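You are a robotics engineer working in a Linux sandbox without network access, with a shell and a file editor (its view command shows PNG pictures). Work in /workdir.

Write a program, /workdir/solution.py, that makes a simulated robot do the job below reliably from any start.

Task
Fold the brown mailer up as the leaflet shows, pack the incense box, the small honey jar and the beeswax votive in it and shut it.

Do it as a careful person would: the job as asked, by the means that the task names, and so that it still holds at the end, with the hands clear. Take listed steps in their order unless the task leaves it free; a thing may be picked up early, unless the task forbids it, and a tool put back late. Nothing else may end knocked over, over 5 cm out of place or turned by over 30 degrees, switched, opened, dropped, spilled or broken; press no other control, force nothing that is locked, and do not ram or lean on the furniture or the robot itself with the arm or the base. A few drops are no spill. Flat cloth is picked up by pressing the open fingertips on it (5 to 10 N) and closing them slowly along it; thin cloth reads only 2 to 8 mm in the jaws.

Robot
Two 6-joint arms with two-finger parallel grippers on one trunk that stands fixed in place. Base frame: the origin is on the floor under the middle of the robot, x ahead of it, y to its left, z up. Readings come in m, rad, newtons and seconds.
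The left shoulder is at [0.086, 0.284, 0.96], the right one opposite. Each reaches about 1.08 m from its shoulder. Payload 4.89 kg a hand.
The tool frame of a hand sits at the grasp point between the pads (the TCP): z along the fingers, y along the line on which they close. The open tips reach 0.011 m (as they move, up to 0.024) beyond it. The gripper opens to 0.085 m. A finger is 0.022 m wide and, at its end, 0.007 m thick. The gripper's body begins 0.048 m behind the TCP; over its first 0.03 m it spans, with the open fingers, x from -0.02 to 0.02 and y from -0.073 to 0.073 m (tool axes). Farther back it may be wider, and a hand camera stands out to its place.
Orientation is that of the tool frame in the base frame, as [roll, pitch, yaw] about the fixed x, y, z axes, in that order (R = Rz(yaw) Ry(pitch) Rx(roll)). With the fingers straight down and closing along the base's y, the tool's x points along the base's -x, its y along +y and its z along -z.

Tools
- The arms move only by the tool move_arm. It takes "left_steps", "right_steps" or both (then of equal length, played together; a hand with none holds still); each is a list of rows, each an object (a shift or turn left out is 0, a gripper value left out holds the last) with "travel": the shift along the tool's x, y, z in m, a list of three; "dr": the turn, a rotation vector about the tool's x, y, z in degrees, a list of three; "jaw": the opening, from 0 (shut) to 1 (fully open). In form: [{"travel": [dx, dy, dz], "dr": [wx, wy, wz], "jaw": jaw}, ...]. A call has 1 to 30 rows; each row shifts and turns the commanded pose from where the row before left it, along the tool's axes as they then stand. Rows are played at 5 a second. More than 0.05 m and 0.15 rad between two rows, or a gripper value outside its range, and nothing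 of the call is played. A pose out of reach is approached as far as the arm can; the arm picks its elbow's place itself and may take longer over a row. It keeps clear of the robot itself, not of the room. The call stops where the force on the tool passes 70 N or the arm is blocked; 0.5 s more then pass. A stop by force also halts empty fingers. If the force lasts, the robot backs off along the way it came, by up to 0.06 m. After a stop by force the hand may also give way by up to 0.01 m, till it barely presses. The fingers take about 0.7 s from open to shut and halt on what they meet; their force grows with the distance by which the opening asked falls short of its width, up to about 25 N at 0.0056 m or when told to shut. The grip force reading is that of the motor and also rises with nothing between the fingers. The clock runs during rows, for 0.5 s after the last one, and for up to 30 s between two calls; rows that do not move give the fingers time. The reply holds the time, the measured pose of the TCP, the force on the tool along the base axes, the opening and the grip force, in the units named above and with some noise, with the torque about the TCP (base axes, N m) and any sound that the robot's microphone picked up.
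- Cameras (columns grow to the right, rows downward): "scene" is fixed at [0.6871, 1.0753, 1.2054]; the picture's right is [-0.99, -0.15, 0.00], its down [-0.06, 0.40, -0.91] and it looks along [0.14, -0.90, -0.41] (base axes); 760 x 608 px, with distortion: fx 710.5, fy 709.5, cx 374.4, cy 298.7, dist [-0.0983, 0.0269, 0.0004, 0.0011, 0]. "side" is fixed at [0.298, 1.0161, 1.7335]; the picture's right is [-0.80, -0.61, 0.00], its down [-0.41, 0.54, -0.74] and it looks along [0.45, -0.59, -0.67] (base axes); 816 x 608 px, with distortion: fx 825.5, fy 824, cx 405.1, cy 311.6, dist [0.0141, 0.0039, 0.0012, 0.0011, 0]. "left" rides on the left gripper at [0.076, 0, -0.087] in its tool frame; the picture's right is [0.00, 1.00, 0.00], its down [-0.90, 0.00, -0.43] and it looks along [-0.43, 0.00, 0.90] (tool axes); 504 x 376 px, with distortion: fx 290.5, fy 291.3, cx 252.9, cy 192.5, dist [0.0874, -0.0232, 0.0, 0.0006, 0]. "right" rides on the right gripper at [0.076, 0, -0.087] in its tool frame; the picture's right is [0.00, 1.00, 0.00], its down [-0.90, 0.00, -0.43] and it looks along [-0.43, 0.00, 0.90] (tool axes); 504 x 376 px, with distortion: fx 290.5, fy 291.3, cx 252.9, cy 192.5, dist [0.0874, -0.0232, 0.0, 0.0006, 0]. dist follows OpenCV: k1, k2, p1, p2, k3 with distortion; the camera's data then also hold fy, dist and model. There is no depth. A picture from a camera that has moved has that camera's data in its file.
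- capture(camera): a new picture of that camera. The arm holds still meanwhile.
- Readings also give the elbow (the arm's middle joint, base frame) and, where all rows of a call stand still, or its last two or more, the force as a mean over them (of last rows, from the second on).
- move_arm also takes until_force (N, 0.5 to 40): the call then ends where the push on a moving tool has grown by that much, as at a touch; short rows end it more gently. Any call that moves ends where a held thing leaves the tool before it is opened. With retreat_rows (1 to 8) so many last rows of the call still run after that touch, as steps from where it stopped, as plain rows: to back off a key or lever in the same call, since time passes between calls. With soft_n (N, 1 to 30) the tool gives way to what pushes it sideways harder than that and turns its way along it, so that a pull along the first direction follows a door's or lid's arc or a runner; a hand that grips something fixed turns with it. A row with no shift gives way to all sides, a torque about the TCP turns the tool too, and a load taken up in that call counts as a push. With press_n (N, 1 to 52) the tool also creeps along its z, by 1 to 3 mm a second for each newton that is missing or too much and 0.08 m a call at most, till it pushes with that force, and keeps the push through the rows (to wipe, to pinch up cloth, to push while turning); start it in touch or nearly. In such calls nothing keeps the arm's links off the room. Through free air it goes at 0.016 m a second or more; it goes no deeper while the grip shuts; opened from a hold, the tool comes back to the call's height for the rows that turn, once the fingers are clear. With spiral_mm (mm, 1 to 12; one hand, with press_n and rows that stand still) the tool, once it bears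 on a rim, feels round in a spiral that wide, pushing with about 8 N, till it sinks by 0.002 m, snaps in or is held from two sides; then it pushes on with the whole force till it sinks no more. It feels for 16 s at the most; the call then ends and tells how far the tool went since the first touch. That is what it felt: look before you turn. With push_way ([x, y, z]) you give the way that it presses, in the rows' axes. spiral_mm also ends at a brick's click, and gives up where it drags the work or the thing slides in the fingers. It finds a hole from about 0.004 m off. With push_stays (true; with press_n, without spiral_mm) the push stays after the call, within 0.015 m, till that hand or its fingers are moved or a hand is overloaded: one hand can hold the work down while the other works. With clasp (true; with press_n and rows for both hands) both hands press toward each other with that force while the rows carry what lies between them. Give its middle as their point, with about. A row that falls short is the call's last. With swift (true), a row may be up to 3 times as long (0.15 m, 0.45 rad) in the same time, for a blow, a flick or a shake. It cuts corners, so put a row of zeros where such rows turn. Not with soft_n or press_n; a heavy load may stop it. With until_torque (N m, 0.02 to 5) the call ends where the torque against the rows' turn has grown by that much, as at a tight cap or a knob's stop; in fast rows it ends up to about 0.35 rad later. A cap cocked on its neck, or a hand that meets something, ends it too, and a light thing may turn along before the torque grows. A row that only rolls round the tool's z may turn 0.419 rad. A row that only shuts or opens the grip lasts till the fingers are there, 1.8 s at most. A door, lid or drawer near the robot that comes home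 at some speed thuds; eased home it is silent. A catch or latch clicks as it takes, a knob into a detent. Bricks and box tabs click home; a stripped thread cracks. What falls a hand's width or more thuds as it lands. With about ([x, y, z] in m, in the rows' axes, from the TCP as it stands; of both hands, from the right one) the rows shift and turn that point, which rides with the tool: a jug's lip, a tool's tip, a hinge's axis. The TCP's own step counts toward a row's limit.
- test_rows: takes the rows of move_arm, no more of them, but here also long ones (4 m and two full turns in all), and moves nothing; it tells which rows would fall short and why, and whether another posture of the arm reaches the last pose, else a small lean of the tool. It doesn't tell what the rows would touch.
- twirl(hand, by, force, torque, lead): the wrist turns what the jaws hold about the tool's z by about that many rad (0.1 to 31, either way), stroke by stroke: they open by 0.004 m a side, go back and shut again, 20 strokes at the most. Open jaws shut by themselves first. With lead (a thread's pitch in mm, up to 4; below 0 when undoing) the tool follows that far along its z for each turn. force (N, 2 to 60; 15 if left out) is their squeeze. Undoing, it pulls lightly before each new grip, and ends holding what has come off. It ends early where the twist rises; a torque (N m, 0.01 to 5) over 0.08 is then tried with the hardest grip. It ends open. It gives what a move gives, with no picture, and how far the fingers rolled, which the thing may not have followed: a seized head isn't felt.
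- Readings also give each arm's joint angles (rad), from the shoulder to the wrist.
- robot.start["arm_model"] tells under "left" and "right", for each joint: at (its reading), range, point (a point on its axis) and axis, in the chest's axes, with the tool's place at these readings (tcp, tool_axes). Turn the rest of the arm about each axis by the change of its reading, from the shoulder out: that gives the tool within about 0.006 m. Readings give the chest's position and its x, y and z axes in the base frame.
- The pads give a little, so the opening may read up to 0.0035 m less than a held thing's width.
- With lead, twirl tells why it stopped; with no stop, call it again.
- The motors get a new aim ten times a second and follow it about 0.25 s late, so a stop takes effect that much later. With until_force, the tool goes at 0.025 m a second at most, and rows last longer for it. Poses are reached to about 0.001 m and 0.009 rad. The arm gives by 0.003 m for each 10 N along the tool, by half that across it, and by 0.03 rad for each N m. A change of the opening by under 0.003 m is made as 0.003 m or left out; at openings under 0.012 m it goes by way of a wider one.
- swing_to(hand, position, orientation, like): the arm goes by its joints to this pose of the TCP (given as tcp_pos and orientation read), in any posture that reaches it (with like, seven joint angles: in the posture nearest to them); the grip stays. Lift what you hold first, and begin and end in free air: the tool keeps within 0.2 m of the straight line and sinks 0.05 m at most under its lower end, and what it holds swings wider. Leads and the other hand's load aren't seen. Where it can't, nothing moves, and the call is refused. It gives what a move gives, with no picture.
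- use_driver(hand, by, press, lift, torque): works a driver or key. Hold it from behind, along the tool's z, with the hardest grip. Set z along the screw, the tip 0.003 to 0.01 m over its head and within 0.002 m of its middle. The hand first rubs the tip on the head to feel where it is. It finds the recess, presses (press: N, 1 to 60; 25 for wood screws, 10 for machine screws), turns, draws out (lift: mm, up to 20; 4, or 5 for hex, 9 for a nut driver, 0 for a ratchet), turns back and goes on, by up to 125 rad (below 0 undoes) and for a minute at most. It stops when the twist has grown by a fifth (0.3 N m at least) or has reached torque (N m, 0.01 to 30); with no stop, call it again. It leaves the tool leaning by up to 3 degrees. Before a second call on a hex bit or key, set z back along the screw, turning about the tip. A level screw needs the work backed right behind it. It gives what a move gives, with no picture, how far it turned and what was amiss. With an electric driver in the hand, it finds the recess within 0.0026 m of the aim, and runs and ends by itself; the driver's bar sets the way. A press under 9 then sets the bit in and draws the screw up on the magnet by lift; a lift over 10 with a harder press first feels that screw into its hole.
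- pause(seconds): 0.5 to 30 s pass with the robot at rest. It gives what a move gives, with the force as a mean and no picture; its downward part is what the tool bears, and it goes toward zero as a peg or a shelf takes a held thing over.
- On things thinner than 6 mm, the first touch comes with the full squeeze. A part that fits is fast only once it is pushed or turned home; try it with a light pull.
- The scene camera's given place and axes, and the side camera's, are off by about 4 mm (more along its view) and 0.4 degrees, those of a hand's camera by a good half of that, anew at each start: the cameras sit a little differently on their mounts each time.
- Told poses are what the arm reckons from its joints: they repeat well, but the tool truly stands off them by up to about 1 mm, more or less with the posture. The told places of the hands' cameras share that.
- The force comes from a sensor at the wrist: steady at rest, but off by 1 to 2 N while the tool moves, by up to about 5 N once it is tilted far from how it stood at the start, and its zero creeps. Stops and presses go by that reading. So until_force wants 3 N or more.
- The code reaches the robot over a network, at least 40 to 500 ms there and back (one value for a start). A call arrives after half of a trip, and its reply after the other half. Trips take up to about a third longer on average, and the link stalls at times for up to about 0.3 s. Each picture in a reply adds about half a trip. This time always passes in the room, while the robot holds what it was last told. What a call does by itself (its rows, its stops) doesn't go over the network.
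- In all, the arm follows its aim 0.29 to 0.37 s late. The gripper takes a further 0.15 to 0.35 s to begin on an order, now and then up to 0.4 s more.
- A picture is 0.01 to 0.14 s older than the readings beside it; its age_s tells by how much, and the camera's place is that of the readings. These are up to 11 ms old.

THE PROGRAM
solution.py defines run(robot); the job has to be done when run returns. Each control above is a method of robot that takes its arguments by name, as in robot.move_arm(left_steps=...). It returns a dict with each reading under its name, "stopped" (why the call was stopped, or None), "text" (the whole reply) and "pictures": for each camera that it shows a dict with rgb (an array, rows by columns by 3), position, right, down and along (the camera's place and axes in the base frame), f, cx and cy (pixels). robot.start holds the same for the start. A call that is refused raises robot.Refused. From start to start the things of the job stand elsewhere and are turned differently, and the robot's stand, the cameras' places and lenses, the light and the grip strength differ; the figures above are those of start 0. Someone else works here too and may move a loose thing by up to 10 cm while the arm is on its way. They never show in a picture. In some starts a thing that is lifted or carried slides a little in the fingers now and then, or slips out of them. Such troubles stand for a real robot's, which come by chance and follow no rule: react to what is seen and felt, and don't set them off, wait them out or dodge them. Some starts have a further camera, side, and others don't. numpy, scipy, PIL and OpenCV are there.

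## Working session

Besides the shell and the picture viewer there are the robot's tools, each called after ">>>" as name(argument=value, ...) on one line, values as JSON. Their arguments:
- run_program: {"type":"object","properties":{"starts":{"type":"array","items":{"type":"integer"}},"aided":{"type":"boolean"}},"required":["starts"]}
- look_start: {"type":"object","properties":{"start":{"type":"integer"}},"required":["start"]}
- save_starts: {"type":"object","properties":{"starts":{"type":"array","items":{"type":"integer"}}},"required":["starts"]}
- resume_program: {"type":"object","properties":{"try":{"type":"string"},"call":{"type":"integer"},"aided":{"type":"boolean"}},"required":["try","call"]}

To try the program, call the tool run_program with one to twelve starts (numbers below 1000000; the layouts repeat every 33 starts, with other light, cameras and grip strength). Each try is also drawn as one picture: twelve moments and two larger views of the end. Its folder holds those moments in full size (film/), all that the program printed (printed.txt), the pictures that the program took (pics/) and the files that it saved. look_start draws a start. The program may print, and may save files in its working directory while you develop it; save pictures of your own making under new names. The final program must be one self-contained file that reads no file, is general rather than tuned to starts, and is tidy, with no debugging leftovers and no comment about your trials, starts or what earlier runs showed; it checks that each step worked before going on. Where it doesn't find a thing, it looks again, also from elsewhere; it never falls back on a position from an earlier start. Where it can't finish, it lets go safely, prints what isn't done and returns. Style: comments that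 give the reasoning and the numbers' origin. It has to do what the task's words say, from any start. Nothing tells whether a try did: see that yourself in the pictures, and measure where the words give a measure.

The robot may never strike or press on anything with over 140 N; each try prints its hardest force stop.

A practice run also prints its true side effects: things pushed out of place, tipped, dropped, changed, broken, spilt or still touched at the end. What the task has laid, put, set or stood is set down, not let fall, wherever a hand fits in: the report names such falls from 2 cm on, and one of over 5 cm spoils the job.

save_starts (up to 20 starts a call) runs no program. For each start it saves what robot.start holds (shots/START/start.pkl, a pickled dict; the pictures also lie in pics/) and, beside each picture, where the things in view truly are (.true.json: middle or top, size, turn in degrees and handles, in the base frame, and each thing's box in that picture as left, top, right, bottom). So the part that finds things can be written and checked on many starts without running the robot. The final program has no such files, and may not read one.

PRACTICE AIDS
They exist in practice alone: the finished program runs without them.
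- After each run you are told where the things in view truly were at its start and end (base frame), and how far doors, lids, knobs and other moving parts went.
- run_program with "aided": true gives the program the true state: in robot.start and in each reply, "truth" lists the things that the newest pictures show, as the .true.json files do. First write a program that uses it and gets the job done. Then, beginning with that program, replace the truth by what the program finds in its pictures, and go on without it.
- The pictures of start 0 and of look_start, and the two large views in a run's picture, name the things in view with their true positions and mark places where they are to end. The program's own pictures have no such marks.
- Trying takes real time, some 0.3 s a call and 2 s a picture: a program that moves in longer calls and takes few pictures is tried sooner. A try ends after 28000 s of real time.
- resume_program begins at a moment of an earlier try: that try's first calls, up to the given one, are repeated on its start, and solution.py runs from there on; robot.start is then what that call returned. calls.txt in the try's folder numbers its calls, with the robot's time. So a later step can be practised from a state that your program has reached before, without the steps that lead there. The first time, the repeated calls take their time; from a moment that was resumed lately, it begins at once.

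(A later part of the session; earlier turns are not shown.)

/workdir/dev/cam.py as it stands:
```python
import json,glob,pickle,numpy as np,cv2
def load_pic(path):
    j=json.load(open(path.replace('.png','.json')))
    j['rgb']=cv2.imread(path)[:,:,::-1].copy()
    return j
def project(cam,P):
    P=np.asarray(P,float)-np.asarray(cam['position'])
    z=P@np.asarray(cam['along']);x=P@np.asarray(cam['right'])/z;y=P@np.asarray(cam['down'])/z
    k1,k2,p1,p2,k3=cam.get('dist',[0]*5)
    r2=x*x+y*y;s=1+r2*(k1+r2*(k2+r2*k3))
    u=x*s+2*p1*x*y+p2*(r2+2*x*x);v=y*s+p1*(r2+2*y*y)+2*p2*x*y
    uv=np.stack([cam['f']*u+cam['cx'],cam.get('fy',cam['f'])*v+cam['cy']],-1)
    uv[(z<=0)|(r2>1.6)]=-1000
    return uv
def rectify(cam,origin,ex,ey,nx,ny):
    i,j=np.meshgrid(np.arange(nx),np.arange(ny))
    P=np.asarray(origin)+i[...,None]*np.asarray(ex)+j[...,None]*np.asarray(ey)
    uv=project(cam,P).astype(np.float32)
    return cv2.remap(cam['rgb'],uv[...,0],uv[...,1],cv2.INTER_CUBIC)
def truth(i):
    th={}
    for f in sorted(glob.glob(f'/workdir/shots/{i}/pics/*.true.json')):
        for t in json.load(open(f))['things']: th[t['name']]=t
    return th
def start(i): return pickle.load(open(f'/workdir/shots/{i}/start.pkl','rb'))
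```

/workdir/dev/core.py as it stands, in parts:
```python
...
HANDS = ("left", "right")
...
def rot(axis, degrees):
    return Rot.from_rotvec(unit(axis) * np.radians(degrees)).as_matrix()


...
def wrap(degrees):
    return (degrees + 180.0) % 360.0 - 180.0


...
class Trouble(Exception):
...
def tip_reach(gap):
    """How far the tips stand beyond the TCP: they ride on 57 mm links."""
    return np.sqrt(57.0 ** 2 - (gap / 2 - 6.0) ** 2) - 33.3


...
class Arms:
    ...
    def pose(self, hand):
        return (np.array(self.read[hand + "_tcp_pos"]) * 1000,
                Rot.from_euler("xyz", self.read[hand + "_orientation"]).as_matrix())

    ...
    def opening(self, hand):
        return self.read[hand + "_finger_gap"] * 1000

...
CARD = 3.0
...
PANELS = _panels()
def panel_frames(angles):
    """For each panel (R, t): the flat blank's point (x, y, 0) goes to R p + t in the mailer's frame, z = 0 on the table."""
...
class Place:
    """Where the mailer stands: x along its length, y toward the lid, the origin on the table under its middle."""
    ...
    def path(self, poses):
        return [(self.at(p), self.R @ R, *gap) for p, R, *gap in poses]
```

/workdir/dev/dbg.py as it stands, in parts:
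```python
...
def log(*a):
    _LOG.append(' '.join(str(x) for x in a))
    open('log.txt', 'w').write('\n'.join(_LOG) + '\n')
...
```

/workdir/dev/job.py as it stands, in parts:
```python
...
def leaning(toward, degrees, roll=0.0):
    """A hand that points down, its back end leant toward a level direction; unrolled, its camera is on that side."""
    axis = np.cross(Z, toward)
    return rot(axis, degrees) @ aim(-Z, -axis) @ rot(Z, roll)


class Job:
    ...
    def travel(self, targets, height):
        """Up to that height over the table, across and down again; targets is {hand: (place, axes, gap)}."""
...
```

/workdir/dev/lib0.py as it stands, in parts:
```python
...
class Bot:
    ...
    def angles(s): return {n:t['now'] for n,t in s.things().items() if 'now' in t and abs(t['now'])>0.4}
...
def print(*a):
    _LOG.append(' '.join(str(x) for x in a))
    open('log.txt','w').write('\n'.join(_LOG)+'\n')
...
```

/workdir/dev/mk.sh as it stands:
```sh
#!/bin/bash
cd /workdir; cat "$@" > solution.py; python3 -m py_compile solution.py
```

View /workdir/tmp/a.png

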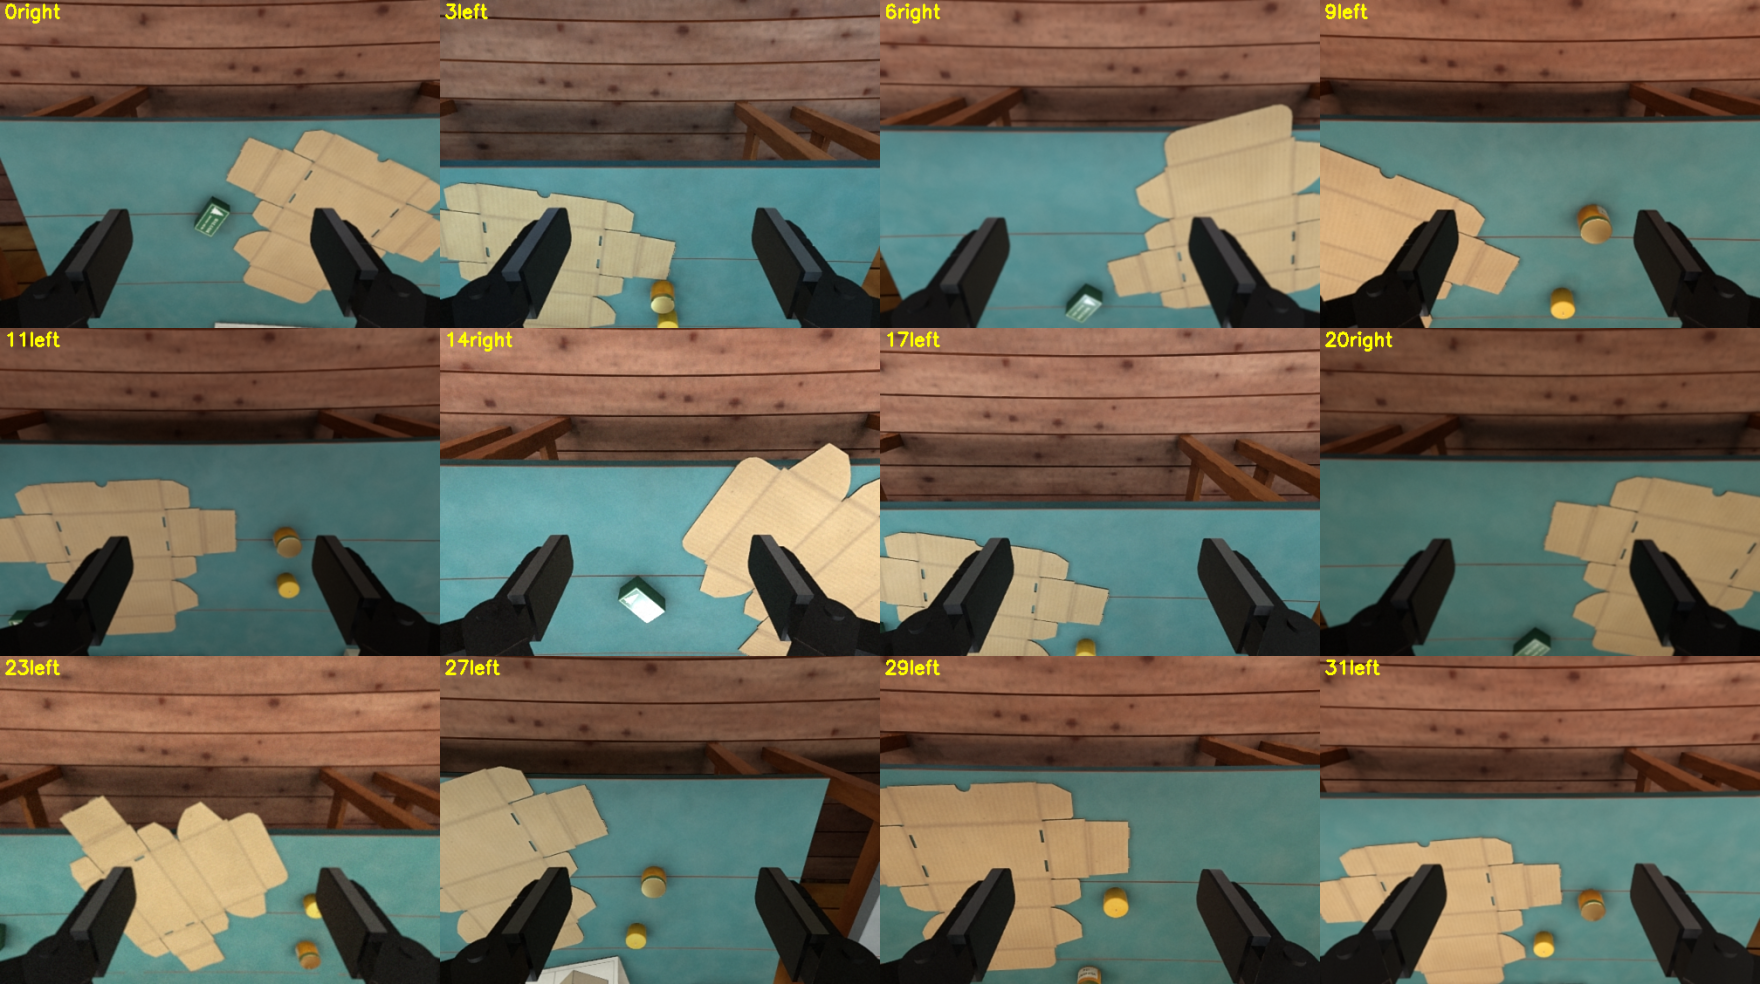

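```bash
cd /workdir && python3 - <<'E'
import sys;sys.path.insert(0,'dev')
from cam import *
import numpy as np
# colour statistics of table, card, floor and goods in hand pictures
for i in range(0,33,2):
    t=truth(i);m=t['brown mailer']
    for c in ('left','right')[i//2%2:][:1]:
        cam=load_pic(f'shots/{i}/pics/000_{c}.png');im=cv2.GaussianBlur(cam['rgb'].astype(np.float32),(0,0),0.8)+4
        def col(P):
            uv=project(cam,np.array(P,float));ok=(uv[:,0]>0)&(uv[:,0]<503)&(uv[:,1]>0)&(uv[:,1]<375);v=im[uv[ok,1].astype(int),uv[ok,0].astype(int)]
            v=v[v.max(1)>45]
            if len(v)<3:return '   -   '
            a,b=np.log(v[:,0]/v[:,1]),np.log(v[:,2]/v[:,1]);q=lambda x:'%.2f/%.2f/%.2f'%tuple(np.percentile(x,(15,50,85)))
            return f"G{np.median(v[:,1]):.0f} a{q(a)} b{q(b)}"
        rng=np.random.default_rng(0);y=cam['position'][1]
        ys=y+np.sign(y-.15)*rng.uniform(.1,.3,300)
        print(i,c[0],'T',col(np.c_[rng.uniform(.61,.8,300),ys,np.full(300,.74)]),'| C',col(np.array(m['centre'])+rng.uniform(-.07,.07,(200,3))*[1,1,0]),'| F',col(np.c_[rng.uniform(.45,.55,300),ys,np.full(300,.74)]))
E
```

```text
0 l T G158 a-0.43/-0.40/-0.36 b-0.01/-0.01/-0.00 | C G192 a-0.02/0.13/0.14 b-0.27/-0.26/0.00 | F G107 a0.32/0.37/0.54 b-0.42/-0.21/-0.19
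2 r T G133 a-0.42/-0.39/-0.36 b-0.03/-0.02/-0.02 | C G167 a0.17/0.18/0.18 b-0.31/-0.30/-0.29 | F G90 a0.36/0.38/0.42 b-0.25/-0.23/-0.22
4 l T G105 a-0.35/-0.32/-0.28 b-0.08/-0.08/-0.07 | C G136 a0.25/0.26/0.27 b-0.36/-0.36/-0.35 | F G76 a0.48/0.49/0.51 b-0.33/-0.32/-0.30
6 r T G149 a-0.46/-0.42/-0.39 b0.00/0.01/0.01 | C G178 a0.03/0.13/0.13 b-0.27/-0.26/0.02 | F G99 a0.34/0.36/0.40 b-0.22/-0.21/-0.20
8 l T G128 a-0.43/-0.39/-0.32 b-0.07/-0.06/-0.05 | C G190 a0.02/0.15/0.15 b-0.32/-0.31/-0.07 | F G45 a0.37/0.46/0.72 b-0.74/-0.34/-0.27
10 r T G179 a-0.37/-0.33/-0.30 b-0.11/-0.10/-0.09 | C G199 a0.15/0.16/0.19 b-0.33/-0.32/-0.28 | F G110 a0.41/0.43/0.48 b-0.35/-0.33/-0.31
12 l T G149 a-0.44/-0.41/-0.37 b-0.00/0.01/0.02 | C G187 a0.13/0.14/0.15 b-0.27/-0.26/-0.23 | F G117 a0.32/0.35/0.38 b-0.21/-0.19/-0.18
14 r T G170 a-0.47/-0.44/-0.40 b0.01/0.01/0.02 | C G207 a0.13/0.13/0.14 b-0.26/-0.25/-0.24 | F G118 a0.32/0.34/0.37 b-0.22/-0.20/-0.19
16 l T G159 a-0.31/-0.30/-0.26 b-0.07/-0.07/-0.06 | C G199 a0.16/0.23/0.23 b-0.33/-0.32/-0.12 | F G114 a0.45/0.48/0.50 b-0.29/-0.28/-0.27
18 r T G143 a-0.44/-0.41/-0.38 b0.06/0.07/0.08 | C G177 a0.16/0.16/0.17 b-0.20/-0.20/-0.18 | F G94 a0.35/0.38/0.41 b-0.17/-0.15/-0.14
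20 l T G145 a-0.44/-0.41/-0.26 b-0.05/-0.04/-0.04 | C G187 a0.13/0.14/0.14 b-0.31/-0.30/-0.27 | F G54 a0.35/0.40/0.68 b-0.68/-0.28/-0.25
22 r T G135 a-0.41/-0.38/-0.35 b-0.08/-0.07/-0.07 | C G162 a0.19/0.19/0.20 b-0.36/-0.35/-0.34 | F G88 a0.40/0.42/0.46 b-0.34/-0.32/-0.31
24 l T G154 a-0.43/-0.40/-0.35 b-0.03/-0.02/-0.02 | C G201 a0.00/0.14/0.15 b-0.29/-0.28/-0.05 | F G108 a0.33/0.36/0.40 b-0.24/-0.22/-0.21
26 r T G117 a-0.46/-0.42/-0.38 b-0.04/-0.03/-0.03 | C G145 a0.18/0.20/0.20 b-0.31/-0.30/-0.28 | F G93 a0.35/0.38/0.45 b-0.26/-0.23/-0.21
28 l T G147 a-0.38/-0.34/-0.30 b-0.04/-0.03/-0.03 | C G199 a0.10/0.19/0.20 b-0.30/-0.29/0.01 | F G93 a0.41/0.44/0.58 b-0.37/-0.25/-0.23
30 r T G164 a-0.37/-0.34/-0.31 b-0.09/-0.08/-0.08 | C G209 a0.17/0.17/0.18 b-0.33/-0.31/-0.30 | F G108 a0.40/0.42/0.46 b-0.33/-0.30/-0.29
32 l T G152 a-0.38/-0.34/-0.29 b-0.08/-0.08/-0.07 | C G185 a0.03/0.19/0.20 b-0.35/-0.33/-0.03 | F G112 a0.40/0.43/0.55 b-0.45/-0.29/-0.27
```

```bash
cd /workdir && cat > dev/see.py <<'E'


# ---------------------------------------------------------------- seeing
def _pick(image, uv, outside=0):
    """The picture's values at the nearest pixels."""
    u, v = np.rint(uv[..., 0]).astype(int), np.rint(uv[..., 1]).astype(int)
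    inside = (u >= 0) & (u < image.shape[1]) & (v >= 0) & (v < image.shape[0])
    return np.where(inside, image[v.clip(0, image.shape[0] - 1), u.clip(0, image.shape[1] - 1)], outside)


def _chroma(rgb):
    """Brightness, and red and blue against green, all as logarithms: shade changes the first alone."""
    log = np.log(cv2.GaussianBlur(rgb.astype(np.float32), (0, 0), 0.6) + 4)
    return np.dstack([log[..., 1], log[..., 0] - log[..., 1], log[..., 2] - log[..., 1]])


class Camera:
    """What is learnt about one camera: how it sits on its mount (mm and degrees) and how it renders the table."""

    def __init__(self):
        self.mount = np.zeros(6)
        self.table_colour = None


class View:
    def __init__(self, picture, camera, hand=None):
        self.camera, self.rgb = camera, picture["rgb"]
        self.position = np.array(picture["position"]) * 1000
        self.axes = Rot.from_matrix(np.column_stack([picture[k] for k in ("right", "down", "along")])).as_matrix()
        self.focal = np.array([picture["f"], picture.get("fy", picture["f"])])
        self.centre = np.array([picture["cx"], picture["cy"]])
        self.dist = picture.get("dist", np.zeros(5))
        self.chroma = _chroma(self.rgb)
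        self.free = np.ones(self.rgb.shape[:2], np.uint8)
        if hand is not None:
            self._mask_fingers(*hand)
        if camera.table_colour is None:
            camera.table_colour = self._commonest_colour()
        self._classify(camera.table_colour)

    def project(self, points, mount=None):
        mount = self.camera.mount if mount is None else mount
        q = ((points - self.position) @ self.axes - mount[:3]) @ Rot.from_rotvec(mount[3:], degrees=True).as_matrix()
        # Points far outside the picture are drawn in to where the lens model still holds.
        xy = q[..., :2] / np.maximum(q[..., 2], np.hypot(q[..., 0], q[..., 1]) / 1.3 + 1e-9)[..., None]
        x, y = xy[..., 0], xy[..., 1]
        k1, k2, p1, p2, k3 = self.dist
        r2 = x * x + y * y
        s = 1 + r2 * (k1 + r2 * (k2 + r2 * k3))
        return np.stack([x * s + 2 * p1 * x * y + p2 * (r2 + 2 * x * x),
                         y * s + p1 * (r2 + 2 * y * y) + 2 * p2 * x * y], -1) * self.focal + self.centre

    def _mask_fingers(self, p, R, gap):
        t, g = tip_reach(gap), gap / 2
        for s in (-1, 1):
            for sections in (((13, g - 2, g + 12, t + 2), (13, g - 2, g + 17, t - 38)),
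                             ((13, g - 2, g + 17, t - 34), (21, g - 2, g + 34, t - 45), (22, 0, 74, -62))):
                corners = [(sx * x, s * y, z) for x, y0, y1, z in sections for sx in (-1, 1) for y in (y0, y1)]
                uv = self.project(np.array(corners) @ R.T + p, np.zeros(6))
                cv2.fillConvexPoly(self.free, cv2.convexHull(np.rint(uv).astype(np.int32)), 0)
        self.free = cv2.erode(self.free, np.ones((9, 9), np.uint8))

    def _commonest_colour(self):
        """The table fills the arms' working range, and of what lies there the brown card alone is about as large."""
        spots = np.stack(np.meshgrid(np.arange(620, 1000, 6), np.arange(-900, 900, 6), [USUAL_TABLE]), -1).reshape(-1, 3)
        uv = self.project(spots)
        uv = np.rint(uv[_pick(self.free, uv) > 0]).astype(int)
        colours = self.chroma[uv[:, 1], uv[:, 0]]
        colours = colours[(colours[:, 0] > np.log(40)) & ((colours[:, 1] < 0) | (colours[:, 2] > -0.1))]
        if len(colours) < 100:
            raise Trouble("no table is in view")
        return np.median(colours, 0)

    def _classify(self, colour):
        off = self.chroma - colour
        like = (off[..., 0] > -0.8) & (abs(off[..., 1]) < 0.2) & (abs(off[..., 2]) < 0.09) & (self.free > 0)
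        # Sheen and shade drift over the table, so each pixel is compared with the table round it.
        weight = cv2.GaussianBlur(like.astype(np.float32), (0, 0), 18)[..., None]
        near = off - cv2.GaussianBlur(off * like[..., None], (0, 0), 18) / (weight + 0.01)
        dark, red, blue = np.minimum(near[..., 0], 0), near[..., 1], near[..., 2]
        self.strange = np.sqrt((dark / 0.75) ** 2 + (red / np.where(red > 0, 0.24, 0.45)) ** 2 + (blue / 0.12) ** 2) - 1
        self.table = (self.strange < 0) & (self.free > 0)
        # Against the table, brown card has more red and less blue; the floor boards are redder still.
        self.card = (red > 0.35) & (blue < -0.15) & (abs(red + blue - 0.25) < 0.19) & (self.free > 0)
        self.warmth = red - blue - 0.42


def carve(views, points, thing):
    """For each point: -1 if any view shows the table through it, else +1 if one shows `thing(view)` there, else 0."""
    empty, filled = np.zeros((2, *points.shape[:-1]), bool)
    for view in views:
        uv = view.project(points)
        empty |= _pick(view.table, uv, False)
        filled |= _pick(thing(view), uv, False)
    return np.where(empty, -1, filled).astype(np.float32)


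def grid(xs, ys, z):
    return np.stack(np.meshgrid(xs, ys, [z], indexing="ij"), -1)[:, :, 0]


def _subdivided(outline, step=10.0):
    outline = np.array(outline, float)
    return np.vstack([np.linspace(a, b, int(np.ceil(np.linalg.norm(b - a) / step)), endpoint=False)
                      for a, b in zip(outline, np.roll(outline, -1, 0))])


def _prism(outline, low, high):
    return np.array([np.column_stack([outline, np.full(len(outline), z)]) for z in (low, high)])


SLABS = {name: _prism(_subdivided(panel[3]), -CARD / 2, CARD / 2) for name, panel in PANELS.items()}


def mailer_shape(state):
    """The mailer as prisms in the base frame; state holds x, y, z, yaw and the folds' angles."""
    place = Place(state["x"], state["y"], state["yaw"], state["z"])
    return [place.at(SLABS[name] @ R.T + t) for name, (R, t) in panel_frames(state).items()]


def silhouette(view, prisms, scale=1):
    mask = np.zeros(np.multiply(view.free.shape, scale), np.uint8)
    for prism in prisms:
        low, high = np.rint(((view.project(prism) + 0.5) * scale - 0.5) * 16).astype(np.int32)
        for face in (low, high):
            cv2.fillPoly(mask, [face], 1, shift=4)
        for quad in np.stack([low, high, np.roll(high, 1, 0), np.roll(low, 1, 0)], 1):
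            cv2.fillConvexPoly(mask, quad, 1, shift=4)
    return mask


def _edge_samples(prisms):
    """Points along the prisms' edges, each as two corners' numbers and the share of the second."""
    rows, first = [], 0
    for prism in prisms:
        n, i = prism.shape[1], np.arange(prism.shape[1])
        for face in (first, first + n):
            rows += [np.column_stack([face + i, face + (i + 1) % n, np.full(n, k)]) for k in (0.25, 0.75)]
        if (height := np.linalg.norm(prism[1, 0] - prism[0, 0])) > 10:
            rows += [np.column_stack([first + i, first + n + i, np.full(n, k)]) for k in np.arange(3, height - 2, 4) / height]
        first += 2 * n
    rows = np.vstack(rows)
    return rows[:, 0].astype(int), rows[:, 1].astype(int), rows[:, 2:]


def _corners(prisms):
    return np.vstack([prism.reshape(-1, 3) for prism in prisms])


def _find_edges(view, prisms, samples, reach, signed):
    """Look across the silhouette for the step from the thing to the table.

    Gives the samples' numbers, the outward normals and the steps' places in the picture, and how many samples could
    have had a step: those with table or thing on both sides.
    """
    a, b, k = samples
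    uv = view.project(_corners(prisms))
    at, along = uv[a] * (1 - k) + uv[b] * k, uv[b] - uv[a]
    length = np.linalg.norm(along, axis=1, keepdims=True)
    normal = along[:, ::-1] * [1, -1] / (length + 1e-9)
    mask = silhouette(view, prisms, 3)

    def covered(by):
        return _pick(mask, (at + normal * by + 0.5) * 3 - 0.5, 1) > 0
    normal *= np.where(covered(0.9), -1, 1)[:, None]
    chosen = np.flatnonzero(~covered(0.9) & ~covered(2.5) & ~covered(4) & covered(-1) & covered(-2) & (length[:, 0] > 1.5))
    if not len(chosen):
        return chosen, np.zeros((0, 2)), np.zeros((0, 2)), 0
    offsets = np.arange(-reach - 3, reach + 3.1, 0.5)
    line = at[chosen, None] + normal[chosen, None] * offsets[:, None]
    value = cv2.remap(signed, *line.astype(np.float32).transpose(2, 0, 1), cv2.INTER_LINEAR)
    table, free = _pick(view.table, line, False), _pick(view.free, line) > 0
    i = np.arange(6, len(offsets) - 7)
    step = ((value[:, i] > 0) & (value[:, i + 1] <= 0) & (value[:, i - 2] > 0) & (value[:, i - 5] > 0)
            & table[:, i + 5] & table[:, i + 7] & free[:, i - 6] & free[:, i + 7])
    best = i[np.argmin(np.where(step, abs(offsets[i]), np.inf), 1)]
    rows, found = np.arange(len(chosen)), step.any(1)
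    inner, outer = value[rows, best], value[rows, best + 1]
    offset = offsets[best] + 0.5 * inner / np.where(found, inner - outer, 1)
    could = found | (free.all(1) & (table | _pick(view.card, line, False))[:, [0, -1]].all(1))
    return chosen[found], normal[chosen][found], (at[chosen] + normal[chosen] * offset[:, None])[found], int(could.sum())


def fit(views, shape, state, spread, signed, calibrate=False, reaches=(12, 8, 5, 3, 3)):
    """Move the entries of `state` that `spread` names until the shape's silhouettes lie on those in the views.

    `spread` tells how far each may be off and `signed(view)` is positive on the thing. With `calibrate` the cameras'
    mounts are fitted too. Gives the new state, the number of edge points that agree with it, and their share.
    """
    names, state = list(spread), dict(state)
    cameras = list({id(v.camera): v.camera for v in views}.values()) if calibrate else []
    # The last unknown is how far blur moves all edges outward, in pixels.
    sigma = np.r_[list(spread.values()), np.tile(MOUNT_SPREAD, len(cameras)), 0.3]
    first = np.r_[[state.setdefault(n, 0.0) for n in names], np.ravel([c.mount for c in cameras]), 0.0]
    x, samples = first.copy(), _edge_samples(shape(state))

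    def apply(x):
        state.update(zip(names, x))
        for camera, mount in zip(cameras, x[len(names):-1].reshape(-1, 6)):
            camera.mount = mount
        return shape(state)

    def residuals(x, edges):
        corners, (a, b, k) = _corners(apply(x)), samples
        return np.concatenate([((view.project(corners[a[i]] * (1 - k[i]) + corners[b[i]] * k[i]) - seen) * normal).sum(1)
                               for view, (i, normal, seen, _) in zip(views, edges)]) + x[-1]

    for reach in reaches:
        prisms = apply(x)
        edges = [_find_edges(view, prisms, samples, reach, signed(view)) for view in views]
        r = residuals(x, edges)
        slope = np.column_stack([(residuals(x + d, edges) - r) * 100 for d in np.diag(sigma) / 100])
        u = np.zeros(len(x))
        for _ in range(8):
            # Neighbouring points err alike, so each counts as if it were good to 1.5 pixels only.
            weighted = slope.T / (1.5 ** 2 * (1 + ((r + slope @ u) / (reach / 5)) ** 2))
            u = -np.linalg.solve(weighted @ slope + np.eye(len(x)), weighted @ r + (x - first) / sigma)
        x = x + u * sigma
    agree = int((abs(residuals(x, edges)) < 1.2).sum())
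    return state, agree, agree / max(sum(e[3] for e in edges), 1)


MOUNT_SPREAD = (2.0, 2.0, 3.0, 0.25, 0.25, 0.25)
USUAL_TABLE = 750.0


def search_mailer(views, state, yaws, xs, ys):
    """The place, on a grid and among those yaws, at which the mailer best fills what may be card."""
    inner = []
    for name, (R, t) in panel_frames(state).items():
        outline = np.array(PANELS[name][3], np.float32)
        spots = grid(*(np.arange(a + 4, b, 8) for a, b in zip(outline.min(0), outline.max(0))), 0).reshape(-1, 3)
        inner.append(spots[[cv2.pointPolygonTest(outline, tuple(p[:2]), False) > 0 for p in spots]] @ R.T + t)
    inner, cell = np.vstack(inner), xs[1] - xs[0]
    half, layers = int(300 / cell), np.rint(inner[:, 2] / 25).astype(int)
    wide = [np.arange(-half, len(v) + half) * cell + v[0] for v in (xs, ys)]
    maps = {n: carve(views, grid(*wide, state["z"] + max(25 * n, 2)), lambda v: v.card) for n in set(layers)}
    best = (-np.inf,)
    for yaw in yaws:
        cells = np.rint((inner @ rot(Z, yaw).T)[:, :2] / cell).astype(int) + half
        stamps = {n: np.zeros((2 * half + 1,) * 2, np.float32) for n in maps}
        for n, stamp in stamps.items():
            np.add.at(stamp, tuple(cells[layers == n].T), 1 / len(inner))
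        # A band of bare table is wanted round the whole, or any wide brown surface would do.
        shadow = cv2.dilate((sum(stamps.values()) > 0).astype(np.uint8), np.ones((3, 3), np.uint8))
        band = cv2.dilate(shadow, np.ones((5, 5), np.uint8)) - shadow
        stamps[0] -= band * np.float32(0.5 / band.sum())
        score = sum(cv2.matchTemplate(maps[n], stamps[n], cv2.TM_CCORR) for n in maps)
        i, j = np.unravel_index(score.argmax(), score.shape)
        best = max(best, (score[i, j], xs[i], ys[j], yaw))
    return {**state, **dict(zip(("x", "y", "yaw"), best[1:]))}, best[0]
E
cat > tmp/v1.py <<'E'
import sys,time;sys.path.insert(0,'/workdir/dev')
from cam import *
exec(open('/workdir/dev/core.py').read()+open('/workdir/dev/see.py').read())
def hand(s,h):return np.array(s[h+'_tcp_pos'])*1000,Rot.from_euler('xyz',s[h+'_orientation']).as_matrix(),s[h+'_finger_gap']*1000
for i in map(int,sys.argv[1:]):
    s=start(i);m=truth(i)['brown mailer'];t0=time.time()
    V=[View(s['pictures'][h],Camera(),hand(s,h)) for h in HANDS]
    st,sc=search_mailer(V,{'z':750},np.arange(-180,180,5),np.arange(600,1100,6),np.arange(-700,700,6));t1=time.time()
    o=f"{i} {sc:.2f} "
    for nm,sg in (('warm',lambda v:v.warmth),('str',lambda v:v.strange)):
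        f,n,sh=fit(V,mailer_shape,st,{'x':20,'y':20,'z':20,'yaw':5},sg)
        o+=f"{nm} d={f['x']-m['centre'][0]*1000:.1f},{f['y']-m['centre'][1]*1000:.1f},{wrap(f['yaw']-m['yaw']):.1f} z={f['z']:.1f} n={n} {sh:.2f} | "
    print(o,f"{t1-t0:.1f} {time.time()-t1:.1f}")
im=[]
for v in V:
    a=v.rgb[:,:,::-1].copy();c=np.zeros_like(a);c[v.table]=(120,120,0);c[v.card]=(0,140,255);c[v.free==0]=(60,0,60)
    cs,_=cv2.findContours(silhouette(v,mailer_shape(f)),cv2.RETR_LIST,cv2.CHAIN_APPROX_NONE);cv2.drawContours(a,cs,-1,(0,0,255),1);im.append(np.vstack([a,c]))
cv2.imwrite('/workdir/tmp/a.png',np.hstack(im))
E
python3 tmp/v1.py 0 1 2 3 6 14 23 27 29 8
```

```text
0 1.11 warm d=-0.8,-1.0,-0.3 z=741.3 n=515 0.94 | str d=-1.1,-1.1,-0.3 z=741.5 n=503 0.92 |  0.2 0.1
1 1.04 warm d=4.0,-2.1,0.5 z=738.4 n=328 0.71 | str d=3.4,-2.5,0.6 z=739.1 n=315 0.69 |  0.2 0.1
2 1.08 warm d=-1.0,-0.3,0.3 z=738.0 n=388 0.78 | str d=-1.4,-0.2,0.4 z=738.3 n=379 0.76 |  0.2 0.1
3 0.91 warm d=-1.0,-1.7,0.2 z=740.6 n=360 0.92 | str d=-1.3,-1.9,0.2 z=740.6 n=350 0.89 |  0.2 0.1
6 1.12 warm d=2.3,0.2,0.4 z=741.4 n=479 0.93 | str d=2.3,0.1,0.3 z=741.5 n=466 0.91 |  0.2 0.1
14 0.74 warm d=1.8,0.4,-0.1 z=738.5 n=225 0.90 | str d=2.6,0.4,-0.1 z=738.0 n=217 0.89 |  0.2 0.1
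23 1.10 warm d=-1.7,0.4,-0.5 z=743.5 n=267 0.93 | str d=-2.0,0.6,-0.4 z=744.3 n=265 0.93 |  0.2 0.1
27 0.89 warm d=-0.9,-0.0,-0.2 z=739.9 n=282 0.79 | str d=-1.2,-0.6,-0.1 z=739.8 n=270 0.76 |  0.2 0.1
29 1.12 warm d=-0.4,1.5,-0.6 z=742.3 n=440 0.92 | str d=-0.6,1.5,-0.6 z=742.6 n=440 0.89 |  0.2 0.1
8 0.83 warm d=-1.7,-0.1,-0.8 z=742.3 n=251 0.83 | str d=-1.8,-0.2,-0.9 z=742.5 n=245 0.83 |  0.2 0.1
```

View /workdir/tmp/a.png

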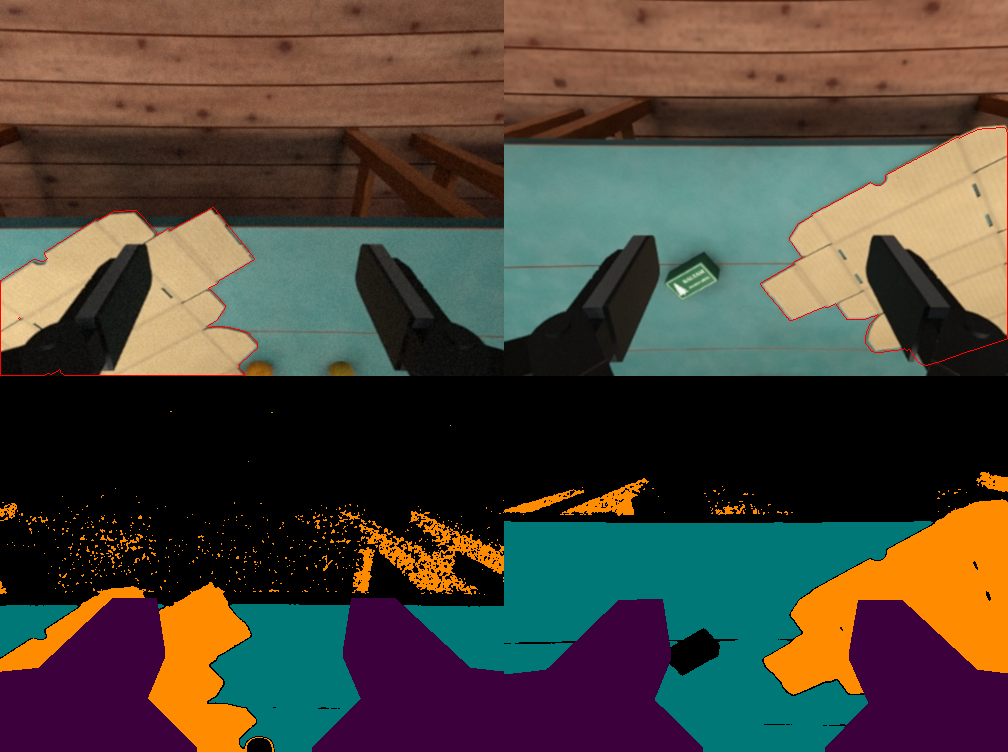

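```bash
cd /workdir && sed -i 's/(22, 0, 74, -62)/(20, g \/ 2, 74, -62)/; s/np.ones((9, 9), np.uint8))$/np.ones((7, 7), np.uint8))/' dev/see.py && cat >> dev/dbg.py <<'E'
import pickle
_REC=[]
def record(a,hand,tag):
    o=a.robot.capture(camera=hand)
    if 'truth' in o:a.read['truth']=o['truth']
    pic=dict(o['pictures'][hand]);pic.pop('rgb')
    _REC.append((tag,hand,pic,(*a.pose(hand),a.opening(hand)),o.get('truth')));pickle.dump(_REC,open('rec.pkl','wb'))
    return o['pictures'][hand]
E
cat > dev/e16.py <<'E'
def main(robot):
    j=Job(robot);a=j.a
    R=leaning(-X,7)
    for y in (520,170):
        j.travel({h:(np.array([676,s*y,1143.]),R,85.0) for h,s in zip(HANDS,(1,-1))},300)
        for h in HANDS:record(a,h,'survey')
E
dev/mk.sh dev/core.py dev/job.py dev/chk.py dev/dbg.py dev/e16.py
```

```text
(no output)
```

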